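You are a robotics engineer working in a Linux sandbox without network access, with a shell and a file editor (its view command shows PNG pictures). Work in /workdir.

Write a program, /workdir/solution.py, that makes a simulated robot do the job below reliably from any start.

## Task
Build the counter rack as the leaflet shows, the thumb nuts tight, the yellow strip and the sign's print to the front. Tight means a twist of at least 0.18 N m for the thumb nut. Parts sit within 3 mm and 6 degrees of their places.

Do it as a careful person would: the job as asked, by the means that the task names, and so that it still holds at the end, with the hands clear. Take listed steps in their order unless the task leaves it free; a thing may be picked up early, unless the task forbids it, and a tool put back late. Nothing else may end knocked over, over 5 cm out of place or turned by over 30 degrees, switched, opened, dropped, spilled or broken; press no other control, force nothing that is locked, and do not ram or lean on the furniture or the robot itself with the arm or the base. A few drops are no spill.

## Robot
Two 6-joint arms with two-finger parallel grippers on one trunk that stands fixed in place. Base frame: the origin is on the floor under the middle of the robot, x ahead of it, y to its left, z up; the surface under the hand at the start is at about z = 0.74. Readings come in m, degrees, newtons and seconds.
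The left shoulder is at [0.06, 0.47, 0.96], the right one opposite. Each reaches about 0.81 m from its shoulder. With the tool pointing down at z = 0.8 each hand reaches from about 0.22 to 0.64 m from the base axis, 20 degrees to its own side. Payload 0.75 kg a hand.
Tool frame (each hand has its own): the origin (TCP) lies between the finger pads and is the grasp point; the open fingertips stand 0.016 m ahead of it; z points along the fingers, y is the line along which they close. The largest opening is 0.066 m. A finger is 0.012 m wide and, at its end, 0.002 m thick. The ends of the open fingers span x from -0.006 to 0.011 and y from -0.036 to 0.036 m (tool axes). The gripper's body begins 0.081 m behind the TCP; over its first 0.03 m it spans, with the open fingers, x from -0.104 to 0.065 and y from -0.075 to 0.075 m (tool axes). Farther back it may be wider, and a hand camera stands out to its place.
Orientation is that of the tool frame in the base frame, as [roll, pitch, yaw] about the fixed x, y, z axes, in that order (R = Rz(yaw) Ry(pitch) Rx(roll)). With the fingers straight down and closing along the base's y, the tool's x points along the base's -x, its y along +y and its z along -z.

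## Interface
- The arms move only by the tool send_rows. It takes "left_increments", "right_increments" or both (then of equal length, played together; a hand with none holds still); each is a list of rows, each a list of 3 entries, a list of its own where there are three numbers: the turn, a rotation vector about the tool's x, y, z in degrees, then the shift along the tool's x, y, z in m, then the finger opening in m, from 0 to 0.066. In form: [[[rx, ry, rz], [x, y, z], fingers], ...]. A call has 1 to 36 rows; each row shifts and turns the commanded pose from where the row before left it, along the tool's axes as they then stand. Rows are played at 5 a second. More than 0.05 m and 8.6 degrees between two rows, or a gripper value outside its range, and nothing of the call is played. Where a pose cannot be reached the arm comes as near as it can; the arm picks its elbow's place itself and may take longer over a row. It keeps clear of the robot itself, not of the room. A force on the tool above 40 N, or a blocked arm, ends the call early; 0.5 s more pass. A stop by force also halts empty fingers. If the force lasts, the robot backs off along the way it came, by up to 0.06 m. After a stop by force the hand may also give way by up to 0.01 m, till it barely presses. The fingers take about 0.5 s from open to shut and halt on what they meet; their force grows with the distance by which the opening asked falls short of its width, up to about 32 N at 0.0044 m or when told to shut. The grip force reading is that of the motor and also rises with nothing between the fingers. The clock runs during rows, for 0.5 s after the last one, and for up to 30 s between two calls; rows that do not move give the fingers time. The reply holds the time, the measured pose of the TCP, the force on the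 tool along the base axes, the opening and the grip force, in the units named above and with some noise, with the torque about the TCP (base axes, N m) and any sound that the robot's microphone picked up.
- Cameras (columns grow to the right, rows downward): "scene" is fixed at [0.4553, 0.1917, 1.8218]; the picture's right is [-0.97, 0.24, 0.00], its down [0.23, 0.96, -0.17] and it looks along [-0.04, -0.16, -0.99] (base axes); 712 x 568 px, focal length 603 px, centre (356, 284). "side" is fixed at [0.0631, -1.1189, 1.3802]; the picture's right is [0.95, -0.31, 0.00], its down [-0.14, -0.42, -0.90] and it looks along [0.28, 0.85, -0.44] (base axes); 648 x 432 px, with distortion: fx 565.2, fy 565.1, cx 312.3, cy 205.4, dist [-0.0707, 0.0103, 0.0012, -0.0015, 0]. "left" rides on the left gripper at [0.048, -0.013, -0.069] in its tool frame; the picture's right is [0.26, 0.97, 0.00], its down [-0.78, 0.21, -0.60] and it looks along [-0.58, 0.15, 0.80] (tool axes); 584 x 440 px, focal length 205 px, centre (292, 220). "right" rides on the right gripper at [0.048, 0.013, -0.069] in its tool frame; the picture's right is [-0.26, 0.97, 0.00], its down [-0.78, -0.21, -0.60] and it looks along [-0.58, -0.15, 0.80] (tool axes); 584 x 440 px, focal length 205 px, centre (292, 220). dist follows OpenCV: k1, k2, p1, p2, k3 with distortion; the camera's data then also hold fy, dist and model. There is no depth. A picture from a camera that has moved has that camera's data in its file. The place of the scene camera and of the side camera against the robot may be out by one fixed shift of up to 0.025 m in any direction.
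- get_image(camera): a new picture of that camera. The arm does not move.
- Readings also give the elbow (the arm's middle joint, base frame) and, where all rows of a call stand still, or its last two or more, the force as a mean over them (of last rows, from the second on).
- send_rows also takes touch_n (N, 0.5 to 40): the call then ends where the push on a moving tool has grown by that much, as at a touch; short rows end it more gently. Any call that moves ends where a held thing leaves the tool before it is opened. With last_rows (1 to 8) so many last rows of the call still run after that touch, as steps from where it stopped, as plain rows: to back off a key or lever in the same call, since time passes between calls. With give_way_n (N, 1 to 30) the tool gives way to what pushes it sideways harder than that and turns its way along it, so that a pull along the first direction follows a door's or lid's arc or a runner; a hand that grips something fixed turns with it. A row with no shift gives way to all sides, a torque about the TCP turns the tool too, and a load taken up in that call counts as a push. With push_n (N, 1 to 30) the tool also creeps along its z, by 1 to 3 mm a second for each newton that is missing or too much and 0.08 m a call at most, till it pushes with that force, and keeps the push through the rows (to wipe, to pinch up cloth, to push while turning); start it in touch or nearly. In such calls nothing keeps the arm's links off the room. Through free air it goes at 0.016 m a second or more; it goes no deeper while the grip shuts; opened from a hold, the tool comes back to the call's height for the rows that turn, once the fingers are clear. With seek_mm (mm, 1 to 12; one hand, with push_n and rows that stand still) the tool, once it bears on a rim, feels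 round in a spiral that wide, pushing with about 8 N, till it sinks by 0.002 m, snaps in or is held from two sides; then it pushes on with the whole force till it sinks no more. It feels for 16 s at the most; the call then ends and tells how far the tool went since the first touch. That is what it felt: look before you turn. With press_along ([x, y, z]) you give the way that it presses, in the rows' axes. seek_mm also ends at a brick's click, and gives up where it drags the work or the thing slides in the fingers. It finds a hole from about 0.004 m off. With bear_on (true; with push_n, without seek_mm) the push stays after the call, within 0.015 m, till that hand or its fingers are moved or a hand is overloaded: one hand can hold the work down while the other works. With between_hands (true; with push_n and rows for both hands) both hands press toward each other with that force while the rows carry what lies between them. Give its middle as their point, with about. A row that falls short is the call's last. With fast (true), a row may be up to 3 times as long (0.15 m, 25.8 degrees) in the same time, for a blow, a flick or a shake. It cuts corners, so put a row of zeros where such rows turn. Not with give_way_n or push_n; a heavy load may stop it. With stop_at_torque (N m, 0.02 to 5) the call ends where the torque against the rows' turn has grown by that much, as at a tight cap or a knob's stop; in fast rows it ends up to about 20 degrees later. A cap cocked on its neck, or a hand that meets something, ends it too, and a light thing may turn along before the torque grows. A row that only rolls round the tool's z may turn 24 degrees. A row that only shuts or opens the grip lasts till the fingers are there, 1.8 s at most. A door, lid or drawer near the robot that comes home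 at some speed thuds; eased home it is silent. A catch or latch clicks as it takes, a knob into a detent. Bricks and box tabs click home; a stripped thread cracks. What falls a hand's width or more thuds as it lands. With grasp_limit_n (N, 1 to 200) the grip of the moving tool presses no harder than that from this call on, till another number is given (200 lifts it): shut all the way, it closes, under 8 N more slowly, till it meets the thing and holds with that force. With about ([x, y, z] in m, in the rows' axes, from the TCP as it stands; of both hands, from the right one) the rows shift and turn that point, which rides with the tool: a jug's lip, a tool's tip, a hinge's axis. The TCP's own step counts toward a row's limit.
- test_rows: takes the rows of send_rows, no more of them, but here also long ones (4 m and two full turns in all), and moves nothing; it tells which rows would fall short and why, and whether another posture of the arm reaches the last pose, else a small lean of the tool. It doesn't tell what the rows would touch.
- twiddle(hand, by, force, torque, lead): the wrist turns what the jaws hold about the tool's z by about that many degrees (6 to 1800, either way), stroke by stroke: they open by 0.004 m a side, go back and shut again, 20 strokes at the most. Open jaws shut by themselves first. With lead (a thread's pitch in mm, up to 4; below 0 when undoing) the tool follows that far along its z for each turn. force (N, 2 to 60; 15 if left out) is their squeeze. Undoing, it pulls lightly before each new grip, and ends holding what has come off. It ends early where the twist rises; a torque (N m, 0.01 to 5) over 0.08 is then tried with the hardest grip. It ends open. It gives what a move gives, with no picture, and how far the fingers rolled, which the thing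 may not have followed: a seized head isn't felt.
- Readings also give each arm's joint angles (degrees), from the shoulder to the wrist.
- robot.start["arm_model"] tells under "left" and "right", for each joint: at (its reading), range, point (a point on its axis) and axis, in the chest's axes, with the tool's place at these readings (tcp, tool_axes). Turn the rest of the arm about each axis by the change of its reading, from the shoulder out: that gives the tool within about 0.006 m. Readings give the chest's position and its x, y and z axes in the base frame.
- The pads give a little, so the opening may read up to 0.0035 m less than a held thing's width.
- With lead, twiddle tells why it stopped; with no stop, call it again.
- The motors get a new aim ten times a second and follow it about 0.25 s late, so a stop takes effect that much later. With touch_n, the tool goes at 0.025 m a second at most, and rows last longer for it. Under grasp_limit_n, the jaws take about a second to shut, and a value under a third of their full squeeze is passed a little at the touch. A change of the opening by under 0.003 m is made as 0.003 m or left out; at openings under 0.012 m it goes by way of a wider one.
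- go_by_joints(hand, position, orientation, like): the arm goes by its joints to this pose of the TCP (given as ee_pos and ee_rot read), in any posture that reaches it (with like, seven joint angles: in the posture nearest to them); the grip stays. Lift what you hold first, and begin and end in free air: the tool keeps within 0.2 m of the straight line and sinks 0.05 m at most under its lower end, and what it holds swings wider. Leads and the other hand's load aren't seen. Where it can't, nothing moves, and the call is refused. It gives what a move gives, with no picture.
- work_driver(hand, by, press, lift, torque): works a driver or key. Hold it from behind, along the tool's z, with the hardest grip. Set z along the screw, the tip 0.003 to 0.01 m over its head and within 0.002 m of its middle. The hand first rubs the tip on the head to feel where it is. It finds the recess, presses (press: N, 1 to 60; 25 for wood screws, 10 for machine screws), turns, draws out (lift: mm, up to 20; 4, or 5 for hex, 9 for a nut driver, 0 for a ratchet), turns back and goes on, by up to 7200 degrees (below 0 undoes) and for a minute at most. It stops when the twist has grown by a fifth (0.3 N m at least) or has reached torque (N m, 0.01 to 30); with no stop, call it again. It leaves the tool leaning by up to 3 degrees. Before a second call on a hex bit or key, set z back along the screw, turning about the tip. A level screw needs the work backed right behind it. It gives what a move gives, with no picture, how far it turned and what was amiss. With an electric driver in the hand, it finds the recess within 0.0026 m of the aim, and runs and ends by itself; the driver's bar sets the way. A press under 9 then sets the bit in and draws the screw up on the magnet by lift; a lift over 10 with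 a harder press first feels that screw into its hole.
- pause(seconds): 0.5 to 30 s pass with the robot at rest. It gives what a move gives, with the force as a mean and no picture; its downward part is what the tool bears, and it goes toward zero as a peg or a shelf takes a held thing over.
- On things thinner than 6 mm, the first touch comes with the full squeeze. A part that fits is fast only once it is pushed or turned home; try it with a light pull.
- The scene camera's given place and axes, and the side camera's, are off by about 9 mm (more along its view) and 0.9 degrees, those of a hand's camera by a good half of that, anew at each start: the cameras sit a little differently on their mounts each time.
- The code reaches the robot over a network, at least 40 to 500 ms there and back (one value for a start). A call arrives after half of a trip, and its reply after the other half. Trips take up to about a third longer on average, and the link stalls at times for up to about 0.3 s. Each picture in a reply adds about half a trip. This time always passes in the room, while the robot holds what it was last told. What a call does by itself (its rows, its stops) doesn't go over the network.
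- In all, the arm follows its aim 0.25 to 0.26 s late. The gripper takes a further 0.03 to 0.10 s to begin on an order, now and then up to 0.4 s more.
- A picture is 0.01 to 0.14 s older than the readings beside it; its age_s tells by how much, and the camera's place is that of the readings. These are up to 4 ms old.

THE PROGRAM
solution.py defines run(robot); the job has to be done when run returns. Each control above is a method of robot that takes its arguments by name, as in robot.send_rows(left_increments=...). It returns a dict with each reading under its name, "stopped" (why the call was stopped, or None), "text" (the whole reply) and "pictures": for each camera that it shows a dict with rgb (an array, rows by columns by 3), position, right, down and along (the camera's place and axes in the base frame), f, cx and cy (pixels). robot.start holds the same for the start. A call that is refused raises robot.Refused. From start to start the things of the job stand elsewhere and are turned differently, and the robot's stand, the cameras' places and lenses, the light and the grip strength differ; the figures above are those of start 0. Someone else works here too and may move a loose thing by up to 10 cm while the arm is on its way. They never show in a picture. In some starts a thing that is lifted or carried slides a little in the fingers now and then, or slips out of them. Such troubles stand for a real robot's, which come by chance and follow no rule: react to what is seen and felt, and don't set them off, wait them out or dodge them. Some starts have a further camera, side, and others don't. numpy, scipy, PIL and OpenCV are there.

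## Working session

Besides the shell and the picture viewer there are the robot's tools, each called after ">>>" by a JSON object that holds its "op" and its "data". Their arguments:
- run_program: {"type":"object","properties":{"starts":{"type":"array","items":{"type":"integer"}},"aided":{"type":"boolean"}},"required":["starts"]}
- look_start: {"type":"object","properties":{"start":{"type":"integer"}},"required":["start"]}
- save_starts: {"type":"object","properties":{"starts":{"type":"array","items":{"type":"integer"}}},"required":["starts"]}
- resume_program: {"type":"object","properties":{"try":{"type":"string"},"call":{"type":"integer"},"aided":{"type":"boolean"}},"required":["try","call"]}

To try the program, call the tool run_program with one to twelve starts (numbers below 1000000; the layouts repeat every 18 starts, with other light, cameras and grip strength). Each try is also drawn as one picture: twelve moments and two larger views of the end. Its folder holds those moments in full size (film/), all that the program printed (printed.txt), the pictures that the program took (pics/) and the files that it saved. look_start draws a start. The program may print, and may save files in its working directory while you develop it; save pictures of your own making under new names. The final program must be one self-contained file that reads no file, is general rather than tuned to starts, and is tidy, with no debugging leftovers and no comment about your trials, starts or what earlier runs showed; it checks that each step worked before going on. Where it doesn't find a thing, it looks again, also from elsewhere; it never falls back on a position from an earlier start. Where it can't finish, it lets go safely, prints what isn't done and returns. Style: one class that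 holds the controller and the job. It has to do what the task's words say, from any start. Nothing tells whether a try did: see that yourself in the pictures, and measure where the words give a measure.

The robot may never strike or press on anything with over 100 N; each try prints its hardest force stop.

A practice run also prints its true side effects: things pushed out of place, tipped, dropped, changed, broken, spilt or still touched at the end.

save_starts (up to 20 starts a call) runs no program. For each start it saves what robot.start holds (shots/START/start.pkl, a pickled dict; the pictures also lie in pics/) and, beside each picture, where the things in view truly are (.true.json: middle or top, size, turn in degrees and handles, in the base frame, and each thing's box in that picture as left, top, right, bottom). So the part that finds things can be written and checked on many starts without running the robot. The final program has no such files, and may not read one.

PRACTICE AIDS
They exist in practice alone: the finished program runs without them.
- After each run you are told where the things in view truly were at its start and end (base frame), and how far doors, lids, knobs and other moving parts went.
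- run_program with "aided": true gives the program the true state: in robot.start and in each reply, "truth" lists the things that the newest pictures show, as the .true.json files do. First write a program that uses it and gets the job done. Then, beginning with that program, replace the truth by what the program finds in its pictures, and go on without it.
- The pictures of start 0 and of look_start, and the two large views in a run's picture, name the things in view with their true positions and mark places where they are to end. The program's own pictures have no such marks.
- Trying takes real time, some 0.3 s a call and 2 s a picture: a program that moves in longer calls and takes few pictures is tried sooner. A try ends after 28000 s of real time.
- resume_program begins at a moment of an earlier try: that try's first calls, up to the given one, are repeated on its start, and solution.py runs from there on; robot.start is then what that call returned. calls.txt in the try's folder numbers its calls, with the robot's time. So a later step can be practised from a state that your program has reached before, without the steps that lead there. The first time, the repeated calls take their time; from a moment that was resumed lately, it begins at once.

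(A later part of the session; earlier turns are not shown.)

```bash
cd /workdir; cat src/p2_vision.py src/p3_parts.py
```

```text
# An outline is an array of edge samples: point, direction along the edge, direction across it,
# and the contrast that rises in that direction (ANY where its sign isn't known).

def line(start, end, inward, contrast, spacing=4 * MM):
    start, end = np.array(start, float), np.array(end, float)
    count = max(3, int(norm(end - start) / spacing))
    points = start + (np.arange(count)[:, None] + 0.5) / count * (end - start)
    return np.hstack([points, np.tile(np.r_[unit(end - start), inward, contrast], (count, 1))])


def ring(centre, radius, contrast, count=24):
    angles = (np.arange(count) + 0.5) * 2 * np.pi / count
    out = np.c_[np.cos(angles), np.sin(angles), np.zeros(count)]
    return np.hstack([centre + radius * out, np.cross(UP, out), -out, np.tile(contrast, (count, 1))])


def rectangle(centre, half_x, half_y, contrast, spacing=5 * MM):
    corners = centre + np.array([[-1, -1, 0], [1, -1, 0], [1, 1, 0], [-1, 1, 0]]) * [half_x, half_y, 0]
    return np.vstack([line(a, b, np.cross(UP, unit(b - a)), contrast, spacing)
                      for a, b in zip(corners, np.roll(corners, -1, 0))])


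def rod(start, end, radius, eye, contrast, spacing=4 * MM):
    """The two sides of a round bar as seen from the eye."""
    start, end = np.array(start, float), np.array(end, float)
    axis = unit(end - start)
    towards = eye - start - (eye - start) @ axis * axis
    near = min(radius / norm(towards), 0.99)
    sides = []
    for sign in (1, -1):
        out = near * unit(towards) + sign * np.sqrt(1 - near ** 2) * np.cross(axis, unit(towards))
        sides.append(line(start + radius * out, end + radius * out, -out, contrast, spacing))
    return np.vstack(sides)


def facing(samples, eye):
    """Which samples lie on a side that is turned to the eye."""
    return ((eye - samples[:, :3]) * samples[:, 6:9]).sum(1) < 0


def placed(matrix, samples):
    rotation = matrix[:3, :3].T
    return np.hstack([apply(matrix, samples[:, :3]), samples[:, 3:6] @ rotation,
                      samples[:, 6:9] @ rotation, samples[:, 9:]])


def box(centre, half):
    return SimpleNamespace(frame=pose(centre), half=np.array(half, float), round=False)


def drum(x, y, low, high, radius):
    return SimpleNamespace(frame=shift(x, y, (low + high) / 2),
                           half=np.array([radius, radius, (high - low) / 2]), round=True)


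def moved(matrix, solids):
    return [SimpleNamespace(frame=matrix @ s.frame, half=s.half, round=s.round) for s in solids]


def hidden(points, eye, solids, margin=-0.4 * MM):
    """Which points lie behind one of the solids."""
    result = np.zeros(len(points), bool)
    for solid in solids:
        local, half = inverse(solid.frame), solid.half + margin
        start = apply(local, eye)
        ray = apply(local, points) - start + 1e-12
        first, last = (-half - start) / ray, (half - start) / ray
        enter, leave = np.minimum(first, last).max(1), np.maximum(first, last).min(1)
        if solid.round:
            square = (ray[:, :2] ** 2).sum(1)
            middle = -(ray[:, :2] @ start[:2]) / square
            chord = middle ** 2 - (start[:2] @ start[:2] - half[0] ** 2) / square
            root = np.sqrt(np.maximum(chord, 0))
            enter, leave = np.maximum(enter, middle - root), np.minimum(leave, middle + root)
        result |= np.maximum(enter, 0) < np.minimum(leave, 1)
    return result


def camera_pose(picture):
    axes = np.array([picture["right"], picture["down"], picture["along"]]).T
    return pose(picture["position"], Rotation.from_matrix(axes).as_matrix())


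def make_view(picture, camera):
    rgb = np.asarray(picture["rgb"])
    tone = np.log(cv2.GaussianBlur(rgb.astype(np.float32), (0, 0), 0.6) + 40)
    return SimpleNamespace(rgb=rgb, tone=tone, camera=camera, focal=picture["f"], slopes={},
                           centre=np.array([picture["cx"], picture["cy"]]) - 0.5,
                           free=np.ones(rgb.shape[:2], bool))


def project(view, points):
    local = apply(inverse(view.camera), points)
    return view.focal * local[..., :2] / np.maximum(local[..., 2:], 1e-3) + view.centre


def rays(view, pixels):
    pixels = np.asarray(pixels, float)
    local = np.concatenate([(pixels - view.centre) / view.focal, np.ones(pixels.shape[:-1] + (1,))], -1)
    return unit(local @ view.camera[:3, :3].T)


def on_plane(view, pixels, height):
    ray, eye = rays(view, pixels), view.camera[:3, 3]
    return eye + ray * ((height - eye[2]) / np.minimum(ray[..., 2:], -1e-3))


def sample(image, pixels):
    pixels = np.asarray(pixels, np.float32)
    return cv2.remap(image, pixels[..., 0], pixels[..., 1], cv2.INTER_LINEAR, borderMode=cv2.BORDER_REPLICATE)


def in_sight(view, pixels):
    height, width = view.free.shape
    u, v = np.clip(np.round(pixels), -1, 9999).astype(int).T
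    inside = (u > 2) & (u < width - 3) & (v > 2) & (v < height - 3)
    return inside & view.free[np.clip(v, 0, height - 1), np.clip(u, 0, width - 1)]


def edges_in(view, outline, place, solids=()):
    """The outline's unhidden samples, with their pixels and their normals in the picture."""
    eye = view.camera[:3, 3]
    samples = placed(place, outline(apply(inverse(place), eye)))
    samples = samples[~hidden(samples[:, :3], eye, solids, MM)]
    points = samples[:, :3]
    pixels = project(view, points)
    along = unit(project(view, points + 1e-4 * samples[:, 3:6]) - pixels)
    normals = along[:, ::-1] * [1, -1]
    inward = project(view, points + 1e-4 * samples[:, 6:9]) - pixels
    normals *= np.where((inward * normals).sum(1) < 0, -1, 1)[:, None]
    return samples, pixels, normals


def response(change, contrast):
    return np.where(contrast.any(-1), (change * contrast).sum(-1), norm(change) / np.sqrt(3))


def find_edges(view, pixels, normals, contrasts, width):
    """Looks along each normal for the best edge of the right kind; gives offsets and strengths."""
    steps = np.arange(-np.ceil(width) - 1, np.ceil(width) + 1.01, 0.5)
    across = pixels[:, None] + steps[:, None] * normals[:, None]
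    along = normals[:, None, ::-1] * [1, -1]
    profile = sum(sample(view.tone, across + k * along) for k in (-1, 0, 1)) / 3
    strength = response(profile[:, 2:] - profile[:, :-2], contrasts[:, None])
    before, peak, after = strength[:, :-2], strength[:, 1:-1], strength[:, 2:]
    score = peak * ((peak >= before) & (peak > after)) * np.exp(-0.75 * (steps[2:-2] / width) ** 2)
    best = np.arange(len(pixels)), score.argmax(1)
    curve = np.minimum(before[best] - 2 * peak[best] + after[best], -1e-9)
    offsets = steps[2:-2][best[1]] + np.clip(0.25 * (before[best] - after[best]) / curve, -0.5, 0.5)
    return offsets, np.where(score[best] > 0, peak[best], 0)


def spread(place, frame, shifts, turns):
    """Uncertainty of a pose (mm and degrees, in the axes of a frame) as twists in the pose's own frame."""
    relative = inverse(place) @ frame
    rotation, offset = relative[:3, :3], relative[:3, 3]
    adjoint = np.block([[rotation, np.cross(offset, rotation.T).T], [np.zeros((3, 3)), rotation]])
    return adjoint * np.r_[np.broadcast_to(shifts, 3) * MM, np.broadcast_to(turns, 3) * DEG]


def slope(view, scale):
    if scale not in view.slopes:
        smooth = cv2.GaussianBlur(view.tone, (0, 0), scale)
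        change = np.stack([cv2.Sobel(smooth, -1, 1, 0), cv2.Sobel(smooth, -1, 0, 1)], 2) * (0.3 * scale)
        change[~view.free] = change[[0, -1]] = change[:, [0, -1]] = 0
        view.slopes[scale] = change
    return view.slopes[scale]


def seek(views, outline, place, basis, solids=(), scales=(4, 3, 2, 1.5, 1), tries=1000):
    """Coarse alignment of an outline: a random search that narrows in on the strongest edges."""
    rng = np.random.default_rng(0)
    size = basis.shape[1]
    best, middle, cover = np.zeros(size), np.zeros(size), np.eye(size)
    for scale in scales:
        draws = rng.multivariate_normal(middle, cover, tries)
        draws[0] = best
        twists = draws @ basis.T
        rotations = Rotation.from_rotvec(twists[:, 3:]).as_matrix().transpose(0, 2, 1)
        score = -0.25 * (draws ** 2).sum(1)
        guess = place @ from_twist(twists[0])
        for view in views:
            samples, pixels, normals = edges_in(view, outline, guess, solids)
            near = np.flatnonzero((np.abs(pixels - view.centre) < view.centre + 20).all(1))
            near = near[::1 + len(near) // 300]
            points = apply(inverse(guess), samples[near, :3]) @ rotations + twists[:, None, :3]
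            cells = np.clip(project(view, apply(place, points)) + 0.5, 0, np.array(view.free.shape[::-1]) - 1)
            change = slope(view, scale)[cells[..., 1].astype(int), cells[..., 0].astype(int)]
            across = np.einsum("knac,na->knc", change, normals[near])
            score += np.tanh(response(across, samples[near, 9:]) / 0.2).sum(1)
        elite = draws[np.argsort(-score)[:tries // 40]]
        best, middle, cover = elite[0], elite.mean(0), 1.5 * np.cov(elite.T) + 1e-3 * np.eye(size)
    return best


def fit(views, outline, place, basis, solids=(), start=None, widths=(4, 3, 2, 2, 1.5, 1.5)):
    """Fine alignment of an outline with the edges in the views.

    Gives the pose, how many samples found their edge and what share of the visible ones that is,
    and what the edges tell about a twist of the pose (an information matrix).
    """
    state = np.zeros(basis.shape[1]) if start is None else start.copy()
    for width in widths:
        current = place @ from_twist(basis @ state)
        information, pull, count, visible = np.zeros((6, 6)), np.zeros(6), 0, 0
        for view in views:
            samples, pixels, normals = edges_in(view, outline, current, solids)
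            seen = in_sight(view, pixels)
            if not seen.any():
                continue
            samples, pixels, normals = samples[seen], pixels[seen], normals[seen]
            offsets, strength = find_edges(view, pixels, normals, samples[:, 9:], width)
            local = apply(inverse(current), samples[:, :3])
            rates = np.array([((project(view, apply(current @ from_twist(step), local)) - pixels) * normals).sum(1)
                              for step in np.eye(6) * 1e-6]).T / 1e-6
            noise = max(0.35, width / 4)
            weight = np.clip(strength / 0.06, 0, 1) ** 2 / (noise * (1 + (offsets / noise) ** 2)) ** 2
            information += rates.T @ (rates * weight[:, None])
            pull += rates.T @ (weight * offsets)
            count += int(((np.abs(offsets) < 0.8) & (strength > 0.025)).sum())
            visible += len(samples)
        state += np.linalg.solve(basis.T @ information @ basis + np.eye(len(state)), basis.T @ pull - state)
    return SimpleNamespace(place=place @ from_twist(basis @ state), count=count, share=count / max(visible, 1),
                           information=information, strain=norm(state))


def locate(views, outline, place, basis, solids=()):
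    """The better of a fit from the expected pose and one from a coarse search round it."""
    starts = None, seek(views, outline, place, basis, solids)
    return max((fit(views, outline, place, basis, solids, start) for start in starts), key=lambda f: f.count)


def finger_outline(opening):
    lines = []
    for side in (1, -1):
        scale, gap = np.array([1, side, 1]) * MM, np.array([0, side * opening / 2, 0])
        for start, end, inward in (((8.76, 3.74, 13), (18.39, 24.74, -35), (-1, 0, 0)),
                                   ((-2.59, 0.4, 12), (-23.26, 6.13, -45), (0, side, 0))):
            lines.append(line(gap + scale * start, gap + scale * end, inward, -BRIGHT, 2.5 * MM))
    return np.vstack(lines)


def mask_fingers(view, tool, opening):
    """Marks the part of a hand camera's picture that its own fingers cover."""
    covered = np.zeros(view.free.shape, np.uint8)
    for side in (1, -1):
        corners = np.array([(-23.3, 6.1, -45), (-1.5, 0, 16), (8.2, 0, 16), (8.2, 2.4, 16), (18.4, 24.7, -35),
                            (26, 4, -45), (26, 40, -45)]) * [1, side, 1] * MM + [0, side * opening / 2, 0]
        low, tip, inner, outer, high, near, far = project(view, apply(tool, corners))
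        down, out = 1500 * unit(low - tip), 1500 * unit(high - outer)
        for polygon in ([low + down, tip, inner, outer, high + out, high + out + down],
                        [near, near + 1500 * unit(far - near), near + down]):
            cv2.fillPoly(covered, [np.round(polygon).astype(np.int32)], 1)
    view.free = cv2.dilate(covered, np.ones((7, 7), np.uint8)) == 0


def grid(*axes):
    return np.stack(np.meshgrid(*axes, indexing="ij"), -1).reshape(-1, len(axes))


def hand_points(opening):
    """Points on the fingers, the camera and the body of a gripper, in the tool frame."""
    share, across, outer, side = grid(np.linspace(0, 1, 13), (0, 0.5, 1), (0, 1), (1, -1)).T
    low, high = -2 - 26 * share, 8 + 20 * share
    thick = 7 * share + outer * (2.4 + 25 * share)
    fingers = np.c_[low + across * (high - low), side * (opening / MM / 2 + thick), 16 - 72 * share]
    knuckles = grid((-30, 0, 36), np.array([-1, 1]) * (opening / MM / 2 + 35), (-50, -65))
    camera = grid((35, 65), (-30, 0, 30), (-62,))
    body = grid(np.linspace(-104, 65, 10), np.linspace(-75, 75, 9), (-81,))
    back = grid((-104, -20, 65), (-75, 0, 75), (-110, -140))
    wrist = grid((-35, 35), (-35, 35), (-180, -220))
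    return np.vstack([fingers, knuckles, camera, body, back, wrist]) * MM


HAND_SOLIDS = [box((-0.02, 0, -0.11), (0.085, 0.075, 0.03)), box((0, 0, -0.18), (0.035, 0.035, 0.05)),
               box((0.004, 0, -0.055), (0.032, 0.06, 0.026)), box((0, 0, -0.008), (0.014, 0.03, 0.024))]


def surface_points(solids):
    """Points along the edges of solids."""
    points = []
    for solid in solids:
        steps = [np.linspace(-h, h, int(h / 0.008) + 2) for h in solid.half]
        local = grid(*steps)
        local = local[(np.abs(local) > solid.half - 1e-9).sum(1) >= 2]
        if solid.round:
            local[:, :2] = unit(local[:, :2]) * solid.half[0]
        points.append(apply(solid.frame, local))
    return np.vstack(points)


def distance(points, solids):
    """The least distance between points and solids; negative where they overlap."""
    least = np.inf
    for solid in solids:
        local = apply(inverse(solid.frame), points)
        if solid.round:
            beyond = np.c_[norm(local[:, :2]), np.abs(local[:, 2])] - solid.half[1:]
        else:
            beyond = np.abs(local) - solid.half
        least = min(least, (norm(np.maximum(beyond, 0)) + np.minimum(beyond.max(1), 0)).min())
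    return least


# The parts.
HALF_LENGTH, HALF_DEPTH = 0.125, 0.08
PLATE = 0.014
SOCKETS = [(x, y) for x in (-0.095, 0.095) for y in (0.048, -0.048)]
SOCKET_TOP, SOCKET_BORE, SOCKET_RADIUS = 0.038, 0.0119, 0.0147
PEGS = [(-0.06, -0.068), (0.06, -0.068)]
PEG_TOP, PEG_BORE, PEG_RADIUS = 0.037, 0.0049, 0.0077
BOARD = 0.01
POST_RADIUS, POST_SHOULDER, POST_TOP, STUD_RADIUS = 0.01, 0.12, 0.138, 0.003
PAN_HEIGHT, PAN_WALL, PAN_FLOOR = 0.022, 0.002, 0.002
NUT_RADIUS, NUT_HEIGHT = 0.014, 0.031
WIRE, GUARD_HEIGHT = 0.003, 0.058
SIGN_HALF, SIGN_HEIGHT, SIGN_THICKNESS = 0.06, 0.075, 0.003

TUBES = ([(x, y, SOCKET_TOP, SOCKET_BORE, SOCKET_RADIUS) for x, y in SOCKETS]
         + [(x, y, PEG_TOP, PEG_BORE, PEG_RADIUS) for x, y in PEGS])
BASE_SOLIDS = ([box((0, 0, PLATE / 2), (HALF_LENGTH, HALF_DEPTH, PLATE / 2))]
               + [drum(x, y, PLATE, top, radius) for x, y, top, _, radius in TUBES])


def base_outline(eye):
    edges = [rectangle((0, 0, PLATE), HALF_LENGTH, HALF_DEPTH, BLUE)]
    for x, y, top, bore, radius in TUBES:
        count = int(2000 * radius)
        rim = ring((x, y, top), radius, BRIGHT, count)
        edges += [ring((x, y, top), bore, -BRIGHT, count), rim[facing(rim, eye)]]
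    edges = np.vstack(edges)
    return edges[~hidden(edges[:, :3], eye, BASE_SOLIDS)]


def pan_outline(eye):
    return rectangle((0, 0, PAN_HEIGHT), HALF_LENGTH, HALF_DEPTH, BLUE)


def none(eye):
    return rectangle((0, 0, 0), 0.01, 0.01, BLUE)


KINDS = {
    "base": (base_outline, BASE_SOLIDS),
    "pan": (pan_outline, [box((0, 0, PAN_HEIGHT / 2), (HALF_LENGTH, HALF_DEPTH, PAN_HEIGHT / 2))]),
    "post": (none, [drum(0, 0, 0, POST_SHOULDER, POST_RADIUS), drum(0, 0, POST_SHOULDER, POST_TOP, STUD_RADIUS)]),
    "nut": (none, [drum(0, 0, 0, NUT_HEIGHT, NUT_RADIUS)]),
    "guard": (none, [box((0, 0, GUARD_HEIGHT - WIRE), (0.063, WIRE, WIRE))]
              + [drum(x, 0, 0, GUARD_HEIGHT - WIRE, WIRE) for x, _ in PEGS]),
    "sign": (none, [box((0, 0, SIGN_HEIGHT / 2), (SIGN_HALF, SIGN_THICKNESS / 2, SIGN_HEIGHT / 2))]),
    "post board": (none, [box((0, 0, BOARD / 2), (0.115, 0.085, BOARD / 2))]),
    "sign board": (none, [box((0, 0, BOARD / 2), (0.1, 0.05, BOARD / 2))]),
    "leaflet": (none, [box((0, 0, 0.135), (0.21, 0.1, 0.135))]),
}


def make_part(kind, place):
    outline, solids = KINDS[kind]
    return SimpleNamespace(kind=kind, place=place, outline=outline, solids=solids, points=surface_points(solids))
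```

```bash
cd /workdir; cat src/p5_control.py src/hook.py src/mk.sh
```

```text
class RackBuilder:
    """Controls both arms, measures with the cameras and does the job."""

    def __init__(self, robot):
        self.robot = robot
        self.reading = robot.start
        self.parts = []
        self.arms = {}
        for hand in HANDS:
            self.arms[hand] = SimpleNamespace(
                aim=self.read_joints(hand), aim_known=False, way=np.zeros(6), bias=np.zeros(6), grip=OPEN,
                offset=np.zeros(6), rated_mount=None, mount=None, held=None, hold=None)

    # ---------------------------------------------------------------- readings

    def read_pose(self, hand):
        rotation = Rotation.from_euler("xyz", self.reading[hand + "_ee_rot"], degrees=True)
        return pose(self.reading[hand + "_ee_pos"], rotation.as_matrix())

    def read_joints(self, hand):
        return backward(hand, self.read_pose(hand))

    def joints(self, hand):
        return self.read_joints(hand) + self.arms[hand].offset

    def tool(self, hand):
        return forward(hand, self.joints(hand))

    def opening(self, hand):
        return self.reading[hand + "_opening"]

    # ---------------------------------------------------------------- moving

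    def play(self, aims, rest=0, **options):
        """Sends one or both arms through lists of joint aims; tells whether all rows were played."""
        rows = {hand + "_increments": [] for hand in aims}
        for targets in zip(*(list(series) + [series[-1]] * rest for series in aims.values())):
            legs = {hand: (forward(hand, self.arms[hand].aim), forward(hand, aim)) for hand, aim in zip(aims, targets)}
            steps = np.array([to_twist(inverse(a) @ b) for a, b in legs.values()])
            pieces = 1 + int(max(norm(steps[:, :3]).max() / 0.049, norm(steps[:, 3:]).max() / (8.4 * DEG)))
            for hand, aim in zip(aims, targets):
                poses = [blend(*legs[hand], share) for share in np.linspace(0, 1, pieces + 1)]
                for a, b in zip(poses, poses[1:]):
                    step = to_twist(inverse(a) @ b)
                    rows[hand + "_increments"].append([(step[3:] / DEG).tolist(), step[:3].tolist(),
                                                       self.arms[hand].grip])
                self.arms[hand].aim = np.array(aim)
        for first in range(0, max(map(len, rows.values())), 36):
            self.reading = self.robot.send_rows(**{key: part[first:first + 36] for key, part in rows.items()},
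                                                **options)
            if self.reading["stopped"] or any("out of reach" in key for key in self.reading):
                for hand in aims:
                    self.lose_aim(hand)
                return False
        return True

    def lose_aim(self, hand):
        """After a call that left the commanded pose unknown, takes it to be where the arm rests."""
        arm = self.arms[hand]
        arm.way, arm.bias, arm.aim_known = np.zeros(6), np.zeros(6), False
        arm.aim = self.read_joints(hand) + lag(self.joints(hand), arm.way)

    def go_by_joints(self, hand, aim):
        """Moves to joint aims by the robot's own planner, which makes the commanded pose known again."""
        arm, goal = self.arms[hand], forward(hand, aim)
        angles = Rotation.from_matrix(goal[:3, :3]).as_euler("xyz", degrees=True)
        self.reading = self.robot.go_by_joints(hand=hand, position=goal[:3, 3].tolist(), orientation=angles.tolist())
        arm.aim, arm.aim_known = aim, not self.reading["stopped"]

    def follow(self, paths, speed=0.2, rest=1, **options):
        """Follows paths of true joint angles, easing in and out and leading each joint by its friction."""
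        effort = 1e-9
        for hand, path in paths.items():
            tools = [forward(hand, q) for q in path]
            steps = np.array([to_twist(inverse(a) @ b) for a, b in zip(tools, tools[1:])])
            effort = np.maximum(effort, np.maximum(norm(steps[:, :3]) / (0.2 * speed), norm(steps[:, 3:]) / (8 * DEG)))
        done = np.r_[0, np.cumsum(effort)]
        count = int(done[-1]) + 3
        pace = np.minimum(1, np.minimum(np.arange(1, count + 1) / 2, np.arange(count, 0, -1) / 3))
        aims = {hand: [] for hand in paths}
        for hand, path in paths.items():
            arm, last = self.arms[hand], path[0]
            for mark in np.cumsum(pace) / pace.sum() * done[-1]:
                q = np.array([np.interp(mark, done, column) for column in np.transpose(path)])
                arm.way = np.clip(arm.way + (q - last) / (0.06 * DEG), -1, 1)
                aims[hand].append(q - arm.offset + lag(q, arm.way) + arm.bias)
                last = q
        return self.play(aims, rest, **options)

    def straight(self, hand, start, goal):
        count = 2 + int(norm(to_twist(inverse(start) @ goal) * [1, 1, 1, 0.15, 0.15, 0.15]) / 0.01)
        return [backward(hand, blend(start, goal, share)) for share in np.linspace(0, 1, count)]

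    def move(self, hand, goal, speed=0.08, **options):
        return self.follow({hand: self.straight(hand, self.tool(hand), goal)}, speed, **options)

    def settle(self, hand, goal, point=(0, 0, 0), across=0.5 * MM, along=1.5 * MM, angle=0.7 * DEG):
        """Nudges the joints until a point of the tool frame is where the goal has it."""
        arm, stuck = self.arms[hand], np.zeros(6, bool)
        weights = 1 / np.array([across, across, along, angle, angle, angle])
        for _ in range(8):
            q = self.joints(hand)
            tool = forward(hand, q)
            error = np.r_[apply(goal, point) - apply(tool, point), to_twist(goal @ inverse(tool))[3:]] * weights
            if max(norm(error[:2]), abs(error[2]), norm(error[3:])) < 1:
                return True
            rates = jacobian(hand, q, apply(tool, point)) * weights[:, None]
            step = np.linalg.solve(rates.T @ rates + np.eye(6) / (3 * DEG) ** 2, rates.T @ error)
            # Leave the sticky shoulder and elbow alone where the other joints can make up for them.
            for frozen in ([1, 2], [2], [1]):
                free = np.delete(np.arange(6), frozen)
                partial = np.linalg.lstsq(rates[:, free], error, rcond=None)[0]
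                if norm(rates[:, free] @ partial - error) < 0.7:
                    step = np.zeros(6)
                    step[free] = partial
                    break
            moving = norm(rates.T) * np.abs(step) > 0.25
            way = np.where(moving, np.sign(step), arm.way)
            reverse = q - arm.offset + step + lag(q, 0.85 * way) + arm.bias
            onward = arm.aim + step + stuck * way * 0.08 * DEG
            arm.way, aim = way, np.where(moving, np.where(way == arm.way, onward, reverse), arm.aim)
            if not self.play({hand: [(arm.aim + aim) / 2, aim]}, rest=1):
                return False
            stuck = moving & ((self.joints(hand) - q) * way < 0.3 * np.abs(step))
            arm.bias = np.where(moving & ~stuck, aim - self.read_joints(hand) - lag(q, way), arm.bias)
        return False

    def press(self, hand, force, point=(0, 0, 0), steps=4):
        """Leads the joints by as much as makes this force at a point of the tool frame, then lets up."""
        arm, q = self.arms[hand], self.joints(hand)
        lead = jacobian(hand, q, apply(forward(hand, q), point))[:3].T @ force / STIFFNESS
        full = q - arm.offset + lag(q, np.clip(lead / (0.3 * DEG), -1, 1)) + arm.bias + lead
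        return self.play({hand: np.linspace(arm.aim, full, steps + 1)[1:]}, rest=2)

    def relax(self, hand):
        """Takes the aim back to where the arm stands, so that it presses no more."""
        arm, q = self.arms[hand], self.joints(hand)
        arm.way = np.zeros(6)
        self.play({hand: np.linspace(arm.aim, q - arm.offset + lag(q, arm.way) + arm.bias, 3)[1:]})

    def set_grip(self, hand, opening, **options):
        self.arms[hand].grip = float(np.clip(opening, 0, OPEN))
        self.play({hand: [self.arms[hand].aim]}, rest=1, **options)

    # ---------------------------------------------------------------- keeping clear

    def obstacles(self, hand, ignore=()):
        solids = [box((0.6, 0, TABLE - 0.05), (0.45, 1, 0.05))]
        for part in self.parts:
            if part is not self.arms[hand].held and not any(part is other for other in ignore):
                solids += moved(part.place, part.solids)
        return solids + moved(self.tool(OTHER[hand]), HAND_SOLIDS)

    def clearance(self, hand, tools, opening=None, ignore=()):
        arm = self.arms[hand]
        points = hand_points(self.opening(hand) if opening is None else opening)
        if arm.held:
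            points = np.vstack([points, apply(arm.hold, arm.held.points)])
        return distance(np.vstack([apply(tool, points) for tool in tools]), self.obstacles(hand, ignore))

    def raised(self, hand, tool, height):
        """The pose lifted to a height and drawn towards the shoulder as far as the reach demands."""
        lifted = shift(z=max(0, height - tool[2, 3])) @ tool
        wrist = to_wrist(hand, lifted)
        reach = max(REACH - 0.01, norm(to_wrist(hand, tool)))
        excess = norm(wrist[:2]) - np.sqrt(max(reach ** 2 - wrist[2] ** 2, 0.01))
        return shift(*(-max(excess, 0) * unit(wrist[:2]))) @ lifted

    def route(self, hand, start, goal, height):
        up, down = ([backward(hand, self.raised(hand, tool, z))
                     for z in np.linspace(tool[2, 3], height, 1 + max(0, int((height - tool[2, 3]) / 0.01)))]
                    for tool in (start, goal))
        count = 2 + int(np.abs(up[-1] - down[-1]).max() / (3 * DEG))
        return up + list(np.linspace(up[-1], down[-1], count)) + down[::-1]

    def travel(self, hand, goal, grip=None, speed=0.2, rest=2):
        """Goes to a pose through free air by the lowest route that keeps clear of everything known."""
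        arm, start = self.arms[hand], self.tool(hand)
        opening = max(self.opening(hand), grip or 0)
        wanted = min(0.025, *(self.clearance(hand, [tool], opening) - 2 * MM for tool in (start, goal)))
        routes = []
        for height in np.r_[0, np.arange(min(start[2, 3], goal[2, 3]) + 0.03, 1.12, 0.03)]:
            path = self.route(hand, start, goal, height)
            routes.append((self.clearance(hand, [forward(hand, q) for q in path], opening), path))
            if routes[-1][0] >= wanted:
                break
        gap, path = max(routes, key=lambda route: route[0])
        if gap < min(wanted, 3 * MM) - 3 * MM:
            raise RuntimeError("the %s hand has no clear way" % hand)
        if not arm.aim_known:
            self.go_by_joints(hand, arm.aim)
        if not arm.held:
            arm.bias = np.zeros(6)
        arm.grip = arm.grip if grip is None else grip
        if not self.follow({hand: path}, speed, rest):
            raise RuntimeError("the %s arm was stopped on its way" % hand)

    def park(self, hand):
        self.travel(hand, pointing(hand, (0.28, 0.68 * SIDE[hand], 1.05), np.pi), rest=0)

    # ---------------------------------------------------------------- seeing

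    def picture(self, camera):
        return self.robot.get_image(camera=camera)["pictures"][camera]

    def look(self, hand):
        """A view from a hand's camera, with the camera and the tool at their true poses."""
        arm, picture = self.arms[hand], self.picture(hand)
        if arm.rated_mount is None:
            arm.mount = arm.rated_mount = inverse(self.read_pose(hand)) @ camera_pose(picture)
        joints = backward(hand, camera_pose(picture) @ inverse(arm.rated_mount))
        tool = forward(hand, joints + arm.offset)
        view = make_view(picture, tool @ arm.mount)
        view.joints, view.tool, view.opening = joints, tool, self.opening(hand)
        mask_fingers(view, tool, view.opening)
        return view

    def screens(self, *ignore):
        """The solids that may hide something from a camera."""
        return [solid for part in self.parts if not any(part is other for other in ignore)
                for solid in moved(part.place, part.solids)]

    def vantage(self, hand, point, span, yaws, tilt=0.0):
        """A clear pose from which the hand's camera sees a point above its fingers, this far away."""
        spot = np.array([0.048 - 0.17 * span, 0, span - 0.069])
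        for farther in np.arange(0, 0.13, 0.03):
            for lean in np.arange(tilt, 50 * DEG, 4 * DEG):
                for yaw in yaws:
                    tool = pointing(hand, point, yaw, lean) @ pose(-spot - farther * UP)
                    if reachable(hand, tool, REACH - 0.015) and self.clearance(hand, [tool], OPEN) > 0.025:
                        return tool
        raise RuntimeError("the %s hand can't get a view" % hand)

    def find_mount(self, hand, views):
        """Finds from the fingers' outline how the camera sits on the hand."""
        arm = self.arms[hand]
        for view in views:
            view.camera, view.free, view.slopes = arm.rated_mount, np.ones_like(view.free), {}
        outline, basis = (lambda eye: finger_outline(views[0].opening)), spread(np.eye(4), arm.rated_mount, 5, 0.35)
        start = seek(views, outline, np.eye(4), basis, scales=(10, 7, 5, 3, 2, 1.5))
        found = fit(views, outline, np.eye(4), basis, start=start)
        if found.share < 0.6:
            raise RuntimeError("the %s fingers aren't seen" % hand)
        arm.mount = inverse(found.place) @ arm.rated_mount
        arm.fingers = (arm.mount, found.information / len(views))

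    def solve_offsets(self, base, sightings):
        """Fits joint offsets, camera mounts and the base's place to views of the base; gives the misfits."""
        def root(information, floor):
            return np.linalg.inv(np.linalg.cholesky(np.linalg.inv(information + np.eye(6)) + floor @ floor.T))

        def unpack(x):
            for i, hand in enumerate(HANDS):
                arm = self.arms[hand]
                arm.offset = x[12 * i:12 * i + 6]
                if arm.rated_mount is not None:
                    arm.mount = arm.rated_mount @ from_twist(x[12 * i + 6:12 * i + 12])
            base.place = shift(*x[24:27]) @ first @ turn(2, x[27])

        def residuals(x):
            unpack(x)
            terms = [weight @ to_twist(inverse(seen) @ inverse(forward(hand, q + self.arms[hand].offset)
                                                               @ self.arms[hand].mount) @ base.place)
                     for (hand, q, seen, _), weight in zip(sightings, weights)]
            terms += [weight @ to_twist(self.arms[hand].fingers[0] @ inverse(self.arms[hand].mount))
                      for hand, weight in finger_weights.items()]
            return np.r_[np.ravel(terms), x / scale]

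        first = level(base.place, TABLE)
        scale = np.r_[np.tile(np.r_[[1.5 * DEG] * 6, [5 * MM] * 3, [0.35 * DEG] * 3], 2), 0.02, 0.02, 0.001, 0.1]
        weights = [root(information, spread(seen, np.eye(4), 0.5, 0.1)) for _, _, seen, information in sightings]
        finger_weights = {hand: root(self.arms[hand].fingers[1], spread(np.eye(4), np.eye(4), 0.3, 0.15))
                          for hand in {sighting[0] for sighting in sightings}}
        solution = least_squares(residuals, np.zeros(28), x_scale=scale, loss="soft_l1", f_scale=2)
        return norm(residuals(solution.x)[:6 * len(sightings)].reshape(-1, 6))

    def calibrate(self, base):
        """Views the base from several sides with each hand to learn where the hands truly are."""
        sightings = []
        for hand in HANDS:
            inward = heading(SHOULDER[hand] - base.place[:3, 3])
            for k, (roll, span, tilt) in enumerate(((0, 0.27, 0), (70, 0.22, 0), (140, 0.25, 16), (-90, 0.24, 8))):
                yaw = inward + SIDE[hand] * roll * DEG
                self.travel(hand, self.vantage(hand, base.place[:3, 3], span, [yaw], tilt * DEG), OPEN)
                view = self.look(hand)
                if k == 0:
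                    self.find_mount(hand, [view])
                    view.camera, view.slopes = view.tool @ self.arms[hand].mount, {}
                    mask_fingers(view, view.tool, view.opening)
                doubt = (10, 2.2) if k == 0 else (5, 1.2)
                basis = np.hstack([spread(base.place, view.camera, *doubt),
                                   spread(base.place, base.place, (doubt[0], doubt[0], 0), (0, 0, doubt[1]))])
                found = locate([view], base.outline, base.place, basis, self.screens(base))
                if found.share > 0.45 and found.count > 80:
                    sightings.append((hand, view.joints, inverse(view.camera) @ found.place, found.information))
                    misfit = self.solve_offsets(base, sightings)
                print(hand, found.count, round(found.share, 2), misfit.round(1))
            self.park(hand)


import pickle, time, os
np.set_printoptions(precision=4, suppress=True, linewidth=170)
NAMES={'rack base':'base','top pan':'pan','rack post':'post','thumb nut':'nut','wire guard':'guard','price sign':'sign','post board':'post board','sign board':'sign board'}
def tw(M): t=to_twist(M); return np.r_[t[:3]*1e3,t[3:]/DEG].round(1)
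class Spy:
    def __init__(s,robot): s.r=robot; s.start=robot.start; s.Refused=robot.Refused; s.n=0; s.calls=[]; s.truth=robot.start.get('truth')
    def __getattr__(s,name):
        def call(**kw):
            s.n+=1
            try: r=getattr(s.r,name)(**kw)
            except s.Refused as e:
                s.log('REFUSED',name,e); raise
            if r.get('truth'): s.truth=r['truth']
            s.calls.append((s.n,name,kw,{k:v for k,v in r.items() if k not in('pictures',)}))
            if r.get('stopped'): s.log('STOP',name,r['stopped'])
            ex=[k for k in r if not k.startswith(('left_','right_','chest')) and k not in('t','stopped','text','pictures','truth','taken') and 'allow' not in k]
            if ex: s.log('EXTRA',name,str({k:r[k] for k in ex})[:300])
            return r
        return call
    def log(s,*a):
        with open('log.txt','a') as f: print('[%d]'%s.n,*a,file=f)
class Dev(RackBuilder):
    def __init__(s,robot):
        super().__init__(Spy(robot)); s.views=[]; s.tag=''; s.log=s.robot.log
    def look(s,hand):
        v=super().look(hand)
        s.views.append(dict(n=s.robot.n,hand=hand,tag=s.tag,camera=v.camera,tool=v.tool,joints=v.joints,opening=v.opening,focal=v.focal,centre=v.centre,
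            parts=[(p.kind,p.place.copy()) for p in s.parts],hold={h:(a.held.kind,a.hold.copy()) if a.held else None for h,a in s.arms.items()},tools={h:s.tool(h) for h in HANDS},truth=s.robot.truth))
        v.n=s.robot.n
        return v
    def settle(s,hand,goal,point=(0,0,0),**kw):
        n=s.robot.n; e0=apply(s.tool(hand),point)-apply(goal,point); ok=super().settle(hand,goal,point,**kw)
        s.log('settle',hand,ok,s.robot.n-n,(e0*1e3).round(1),'->',((apply(s.tool(hand),point)-apply(goal,point))*1e3).round(1),tw(s.tool(hand)@inverse(goal))[3:]); return ok
    def state(s,hand,note=''):
        r=s.reading; s.log(note,hand,'tcp',s.tool(hand)[:3,3],'F',r.get(hand+'_mean force',r[hand+'_wrist_force']),'T',r[hand+'_wrist_torque'],'open',r[hand+'_opening'],r[hand+'_gripper_force'],'lag',((s.arms[hand].aim-s.read_joints(hand))/DEG).round(1))
    def true_parts(s,truth=None):
        out=[]
        for t in truth or s.robot.truth:
            k=NAMES.get(t['name'])
            if k: out.append(make_part(k,shift(t['centre'][0],t['centre'][1],t['centre'][2]-t['size'][2]/2 if k in('post','nut','guard','sign') else TABLE)@turn(2,t.get('yaw',0)*DEG)))
        return out
    def of(s,kind): return [p for p in s.parts if p.kind==kind]
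    def checkpoint(s,name):
        st={k:v for k,v in s.__dict__.items() if k not in('robot','reading','views','log')}
        for p in s.parts: p.outline=None
        pickle.dump(st,open('ck_%s.pkl'%name,'wb'))
        for p in s.parts: p.outline=KINDS[p.kind][0]
        s.log('CHECKPOINT',name)
    def restore(s,path):
        s.__dict__.update(pickle.load(open(path,'rb')))
        for p in s.parts:
            q=make_part(p.kind,p.place); p.outline,p.solids,p.points=q.outline,q.solids,q.points
    def dump(s):
        pickle.dump(s.views,open('views.pkl','wb')); pickle.dump(s.robot.calls,open('calls.pkl','wb'))
def run(robot):
    d=Dev(robot); t=time.time()
    try: experiment(d)
    except Exception:
        import traceback; print(traceback.format_exc()[-900:])
    finally: d.dump(); print('real',round(time.time()-t),'cpu',round(time.process_time()),'calls',d.robot.n)
def begin(s):
    for h in HANDS: s.park(h)
    s.picture('scene'); s.parts=s.true_parts(); s.truth0=s.robot.truth
    c=np.mean([p.place[:3,3] for p in s.of('post')],0)
    s.parts.append(make_part('leaflet',shift(c[0]+0.265,c[1]+0.285,TABLE)@turn(2,-np.pi/2)))
    base=s.of('base')[0]; true=base.place.copy(); s.tag='cal'
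    s.calibrate(base)
    print('base err',tw(inverse(true)@base.place))
    for h in HANDS: print(h,(s.arms[h].offset/DEG).round(2),tw(inverse(s.arms[h].rated_mount)@s.arms[h].mount))
    s.checkpoint('cal')
    return base
#!/bin/bash
# mk.sh experiment.py : builds a development solution.py
cd /workdir/src; cat p[0-8]_*.py hook.py $1 > ../solution.py; python3 -m py_compile ../solution.py && echo built
```

```bash
cd /workdir; cat src/x1.py src/lib.py src/fake.py tools_m.py tools_v.py; ls runs; ls runs/007_start16 runs/007_start16/pics | head -60
```

```text
def experiment(s):
    base=begin(s)
    def views(h,pt,specs,tag):
        s.tag=tag
        for roll,span,tilt in specs:
            inward=heading(SHOULDER[h]-pt)
            try: s.travel(h,s.vantage(h,pt,span,[inward+roll*DEG],tilt*DEG),OPEN); s.look(h)
            except RuntimeError as e: s.log(tag,roll,e)
    pan=s.of('pan')[0]
    views('left',pan.place[:3,3],[(0,.24,0),(80,.2,0),(150,.22,0),(-80,.2,0)],'pan')
    views('left',apply(pan.place,(0,.07,.02)),[(-140,.14,0),(-40,.14,0),(60,.14,0)],'slot')
    g=s.of('guard')[0]
    views('left',apply(g.place,(0,.01,.03)),[(0,.2,0),(0,.2,30),(90,.18,0),(-90,.18,0),(150,.2,0)],'guard')
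    s.park('left')
    c=np.mean([p.place[:3,3] for p in s.of('post')],0)
    views('right',c+[-.04,0,.03],[(0,.27,0),(90,.26,0),(-90,.26,0),(150,.26,0),(0,.22,30)],'posts')
    for n in s.of('nut')[::3]: views('right',n.place[:3,3],[(0,.15,0),(-70,.16,20)],'nut')
    s.park('right')
    # drag test
    h='left'; s.tag='drag'
    k=min(SOCKETS,key=lambda xy:norm(apply(base.place,(*xy,0))-SHOULDER[h])+2*apply(base.place,(*xy,0))[0])
    p=apply(base.place,(*k,0.034)); yaw=heading(base.place[:3,0]); yaw=yaw if np.sin(yaw)>0 else yaw+np.pi
    G=pointing(h,p,yaw)@shift(-0.003)
    s.travel(h,shift(z=0.03)@G,0.045); s.settle(h,shift(z=0.03)@G); s.look(h)
    s.move(h,G); s.settle(h,G); s.state(h,'at socket'); s.set_grip(h,0); s.state(h,'gripped'); s.look(h)
    hold=inverse(s.tool(h))@base.place
    goal=shift(c[0]-0.045-0.12,c[1]+0.285-0.02,base.place[2,3])@turn(2,-np.pi/2)
    if abs(wrap(heading(base.place[:3,0])+np.pi/2))>1.5: goal=shift(-0.04,-0.005)@base.place@turn(2,-50*DEG)
    s.move(h,goal@inverse(hold),0.06); s.state(h,'dragged'); s.settle(h,goal@inverse(hold),across=1.5*MM,along=3*MM,angle=2*DEG); s.state(h,'settled')
    s.relax(h); s.set_grip(h,0.045); s.move(h,shift(z=0.04)@s.tool(h)); base.place=goal
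    s.travel(h,s.vantage(h,base.place[:3,3],0.25,[heading(SHOULDER[h]-base.place[:3,3])]),OPEN); v=s.look(h)
    f=locate([v],base.outline,base.place,np.hstack([spread(base.place,v.camera,1,.3),spread(base.place,base.place,(6,6,0),(0,0,3))]),s.screens(base))
    print('dragged base off',tw(inverse(goal)@f.place),f.count,f.share,'vs truth',tw(inverse([p for p in s.true_parts() if p.kind=='base'][0].place)@f.place))
    base.place=level(f.place,base.place[2,3]); s.park(h); s.checkpoint('drag')
import glob,pickle,json,time,sys
for _f in sorted(glob.glob('/workdir/src/p[0-4]_*.py')): exec(open(_f).read())
np.set_printoptions(precision=4, suppress=True, linewidth=170)
def read_pose(r,h): return pose(r[h+'_ee_pos'],Rotation.from_euler('xyz',r[h+'_ee_rot'],degrees=True).as_matrix())
def tw(M): t=to_twist(M); return np.r_[t[:3]*1e3,t[3:]/DEG].round(2)
def draw(view,items,sc=2,box=None,gamma=1,solids=()):
    im=(255*(view.rgb[...,::-1]/255.)**gamma).astype(np.uint8)
    im=cv2.resize(im,None,fx=sc,fy=sc,interpolation=cv2.INTER_CUBIC)
    for k,(outline,place) in enumerate(items):
        s,px,n=edges_in(view,outline,place,solids); ok=in_sight(view,px)
        col=[(0,255,0),(255,0,255),(0,255,255),(255,255,0)][k%4]
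        for u in px[ok]: cv2.circle(im,tuple((((u+.5)*sc-.5)*16).round().astype(int)),14,col,-1,cv2.LINE_AA,4)
    if box is not None: im=im[max(0,int(box[1]*sc)):int(box[3]*sc),max(0,int(box[0]*sc)):int(box[2]*sc)]
    return im
def sheet(ims,cols,out='/workdir/tmp/a.png'):
    h=max(i.shape[0] for i in ims); w=max(i.shape[1] for i in ims)
    ims=[cv2.copyMakeBorder(i,0,h-i.shape[0],0,w-i.shape[1],0) for i in ims]
    while len(ims)%cols: ims.append(np.zeros_like(ims[0]))
    cv2.imwrite(out,np.vstack([np.hstack(ims[i:i+cols]) for i in range(0,len(ims),cols)]))
def shape_fit(obs,make,par,free,widths=(4,3,3,2,2,1.5,1.5,1.5),prior=0.004):
    """obs: list of dict(view,key,extra); poses: shared by key -> (place,basis). make(par,extra)->outline"""
    obs,poses=obs; par=dict(par); keys=list(poses); st={k:np.zeros(poses[k][1].shape[1]) for k in keys}
    off={};n=len(free)
    for k in keys: off[k]=n; n+=len(st[k])
    p0=dict(par)
    for w in widths:
        H=np.eye(n); g=np.zeros(n); H[:len(free),:len(free)]/=prior**2; g[:len(free)]=[(p0[f]-par[f])/prior**2 for f in free]
        for k in keys: g[off[k]:off[k]+len(st[k])]=-st[k]
        stats=[]
        for o in obs:
            v=o['view']; place,B=poses[o['key']]; cur=place@from_twist(B@st[o['key']]); eye=apply(inverse(cur),v.camera[:3,3])
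            S,vis=make(par,o.get('extra'),eye)
            s,px,nn=edges_in(v,lambda e:S,cur); ok=in_sight(v,px)&vis
            if not ok.any(): stats.append((0,0)); continue
            d,stg=find_edges(v,px[ok],nn[ok],s[ok,9:],w); J=[]
            f=lambda M,S_:((project(v,apply(M,S_[ok,:3]))-px[ok])*nn[ok]).sum(1)
            for fr in free:
                p2=dict(par); p2[fr]+=1e-6; J.append(f(cur,make(p2,o.get('extra'),eye)[0])/1e-6)
            for c in B.T: J.append(f(cur@from_twist(c*1e-4),S)/1e-4)
            J=np.array(J).T; ns=max(.35,w/4); W=np.clip(stg/.06,0,1)**2/(ns*(1+(d/ns)**2))**2
            ix=np.r_[np.arange(len(free)),off[o['key']]+np.arange(B.shape[1])].astype(int)
            H[np.ix_(ix,ix)]+=J.T@(J*W[:,None]); g[ix]+=J.T@(W*d); stats.append((int(ok.sum()),int(((abs(d)<.8)&(stg>.025)).sum())))
        x=np.linalg.solve(H,g)
        for i,fr in enumerate(free): par[fr]+=x[i]
        for k in keys: st[k]+=x[off[k]:off[k]+len(st[k])]
    sd=np.sqrt(np.diag(np.linalg.inv(H)))
    print(' '.join('%s=%.2f(%.2f)'%(f,par[f]*1e3,sd[i]*1e3) for i,f in enumerate(free)))
    return par,{k:poses[k][0]@from_twist(poses[k][1]@st[k]) for k in keys},stats
def trace(run,hand,a,b):
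    C=pickle.load(open(f'/workdir/runs/{run}/calls.pkl','rb')); cmd=None; out=[]
    for n,name,kw,r in C:
        if name=='go_by_joints' and kw['hand']==hand: cmd=pose(kw['position'],Rotation.from_euler('xyz',kw['orientation'],degrees=True).as_matrix())
        if name=='send_rows' and hand+'_increments' in kw and cmd is not None:
            for w,t,g in kw[hand+'_increments']: cmd=cmd@from_twist(np.r_[t,np.array(w)*DEG])
        if name!='get_image' and a<=n<=b: out.append((n,backward(hand,cmd)/DEG,backward(hand,read_pose(r,hand))/DEG,r))
    return out
# crude offline stand-in for the robot: perfect motion, canned pictures (syntax checks only)
import numpy as np,pickle,json
from scipy.spatial.transform import Rotation as R
class Fake:
    Refused=ValueError
    def __init__(s,n=16):
        s.start=pickle.load(open(f'/workdir/shots/{n}/start.pkl','rb')); s.start['truth']=json.load(open(f'/workdir/shots/{n}/pics/000_scene.true.json'))['things']
        s.r={k:v for k,v in s.start.items() if k not in('pictures','arm_model')}; s.r['stopped']=None
    def send_rows(s,**kw):
        for h in('left','right'):
            p=np.array(s.r[h+'_ee_pos']); Q=R.from_euler('xyz',s.r[h+'_ee_rot'],degrees=True)
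            for a,b,g in kw.get(h+'_increments',[]):
                assert np.linalg.norm(a)<8.6 and np.linalg.norm(b)<.05
                p=p+Q.apply(b); Q=Q*R.from_rotvec(a,degrees=True); s.r[h+'_opening']=g
            s.r[h+'_ee_pos']=list(p); s.r[h+'_ee_rot']=list(Q.as_euler('xyz',degrees=True))
        return dict(s.r)
    def go_by_joints(s,hand,position,orientation): s.r[hand+'_ee_pos']=position; s.r[hand+'_ee_rot']=orientation; return dict(s.r)
    def get_image(s,camera):
        p=dict(s.start['pictures'][camera])
        if camera in('left','right'):
            f=lambda r:(np.array(r[camera+'_ee_pos']),R.from_euler('xyz',r[camera+'_ee_rot'],degrees=True))
            (a,A),(b,B)=f(s.start),f(s.r); D=B*A.inv()
            p['position']=b+D.apply(np.array(p['position'])-a)
            for k in('right','down','along'): p[k]=D.apply(np.array(p[k]))
        return dict(pictures={camera:p},truth=s.start['truth'])
import cv2, numpy as np, sys
# montage: out cols scale files...
out=sys.argv[1]; cols=int(sys.argv[2]); sc=float(sys.argv[3]); ims=[]
for f in sys.argv[4:]:
    box=None
    if '@' in f: f,b=f.split('@'); box=[int(x) for x in b.split(',')]
    im=cv2.imread(f)
    if box: im=im[box[1]:box[3],box[0]:box[2]]
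    im=cv2.resize(im,None,fx=sc,fy=sc,interpolation=cv2.INTER_CUBIC if sc>1 else cv2.INTER_AREA)
    cv2.putText(im,f.split('/')[-1][:-4],(4,14),0,0.5,(0,255,255),1)
    ims.append(im)
h=max(i.shape[0] for i in ims); w=max(i.shape[1] for i in ims)
ims=[cv2.copyMakeBorder(i,0,h-i.shape[0],0,w-i.shape[1],0) for i in ims]
while len(ims)%cols: ims.append(np.zeros_like(ims[0]))
cv2.imwrite(out,np.vstack([np.hstack(ims[i:i+cols]) for i in range(0,len(ims),cols)]))
import cv2, numpy as np, sys
def crop(path, box, scale, out, rot=0):
    im=cv2.imread(path)
    x0,y0,x1,y1=box
    c=im[max(y0,0):y1,max(x0,0):x1]
    c=cv2.resize(c,None,fx=scale,fy=scale,interpolation=cv2.INTER_CUBIC)
    if rot: c=np.ascontiguousarray(np.rot90(c,rot))
    cv2.imwrite(out,c)
if __name__=='__main__':
    a=sys.argv
    crop(a[1],[int(x) for x in a[2].split(',')],float(a[3]),a[4],int(a[5]) if len(a)>5 else 0)
002_start2
004_start0
005_start0
005_start18
006_start1
006_start14
006_start4
006_start7
007_start0
007_start10
007_start16
007_start2
008_start10
008_start16
runs/007_start16:
calls.pkl
calls.txt
ck_cal.pkl
ck_drag.pkl
film
film.png
log.txt
pics
printed.txt
solution.py
views.pkl

runs/007_start16/pics:
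000_left.json
000_left.png
000_right.json
000_right.png
000_scene.json
000_scene.png
000_side.json
000_side.png
006_scene.json
006_scene.png
009_left.json
009_left.png
011_left.json
011_left.png
014_left.json
014_left.png
017_left.json
017_left.png
022_right.json
022_right.png
024_right.json
024_right.png
027_right.json
027_right.png
030_right.json
030_right.png
034_left.json
034_left.png
037_left.json
037_left.png
039_left.json
039_left.png
042_left.json
042_left.png
044_left.json
044_left.png
047_left.json
047_left.png
049_left.json
049_left.png
052_left.json
052_left.png
054_left.json
054_left.png
057_left.json
057_left.png
```

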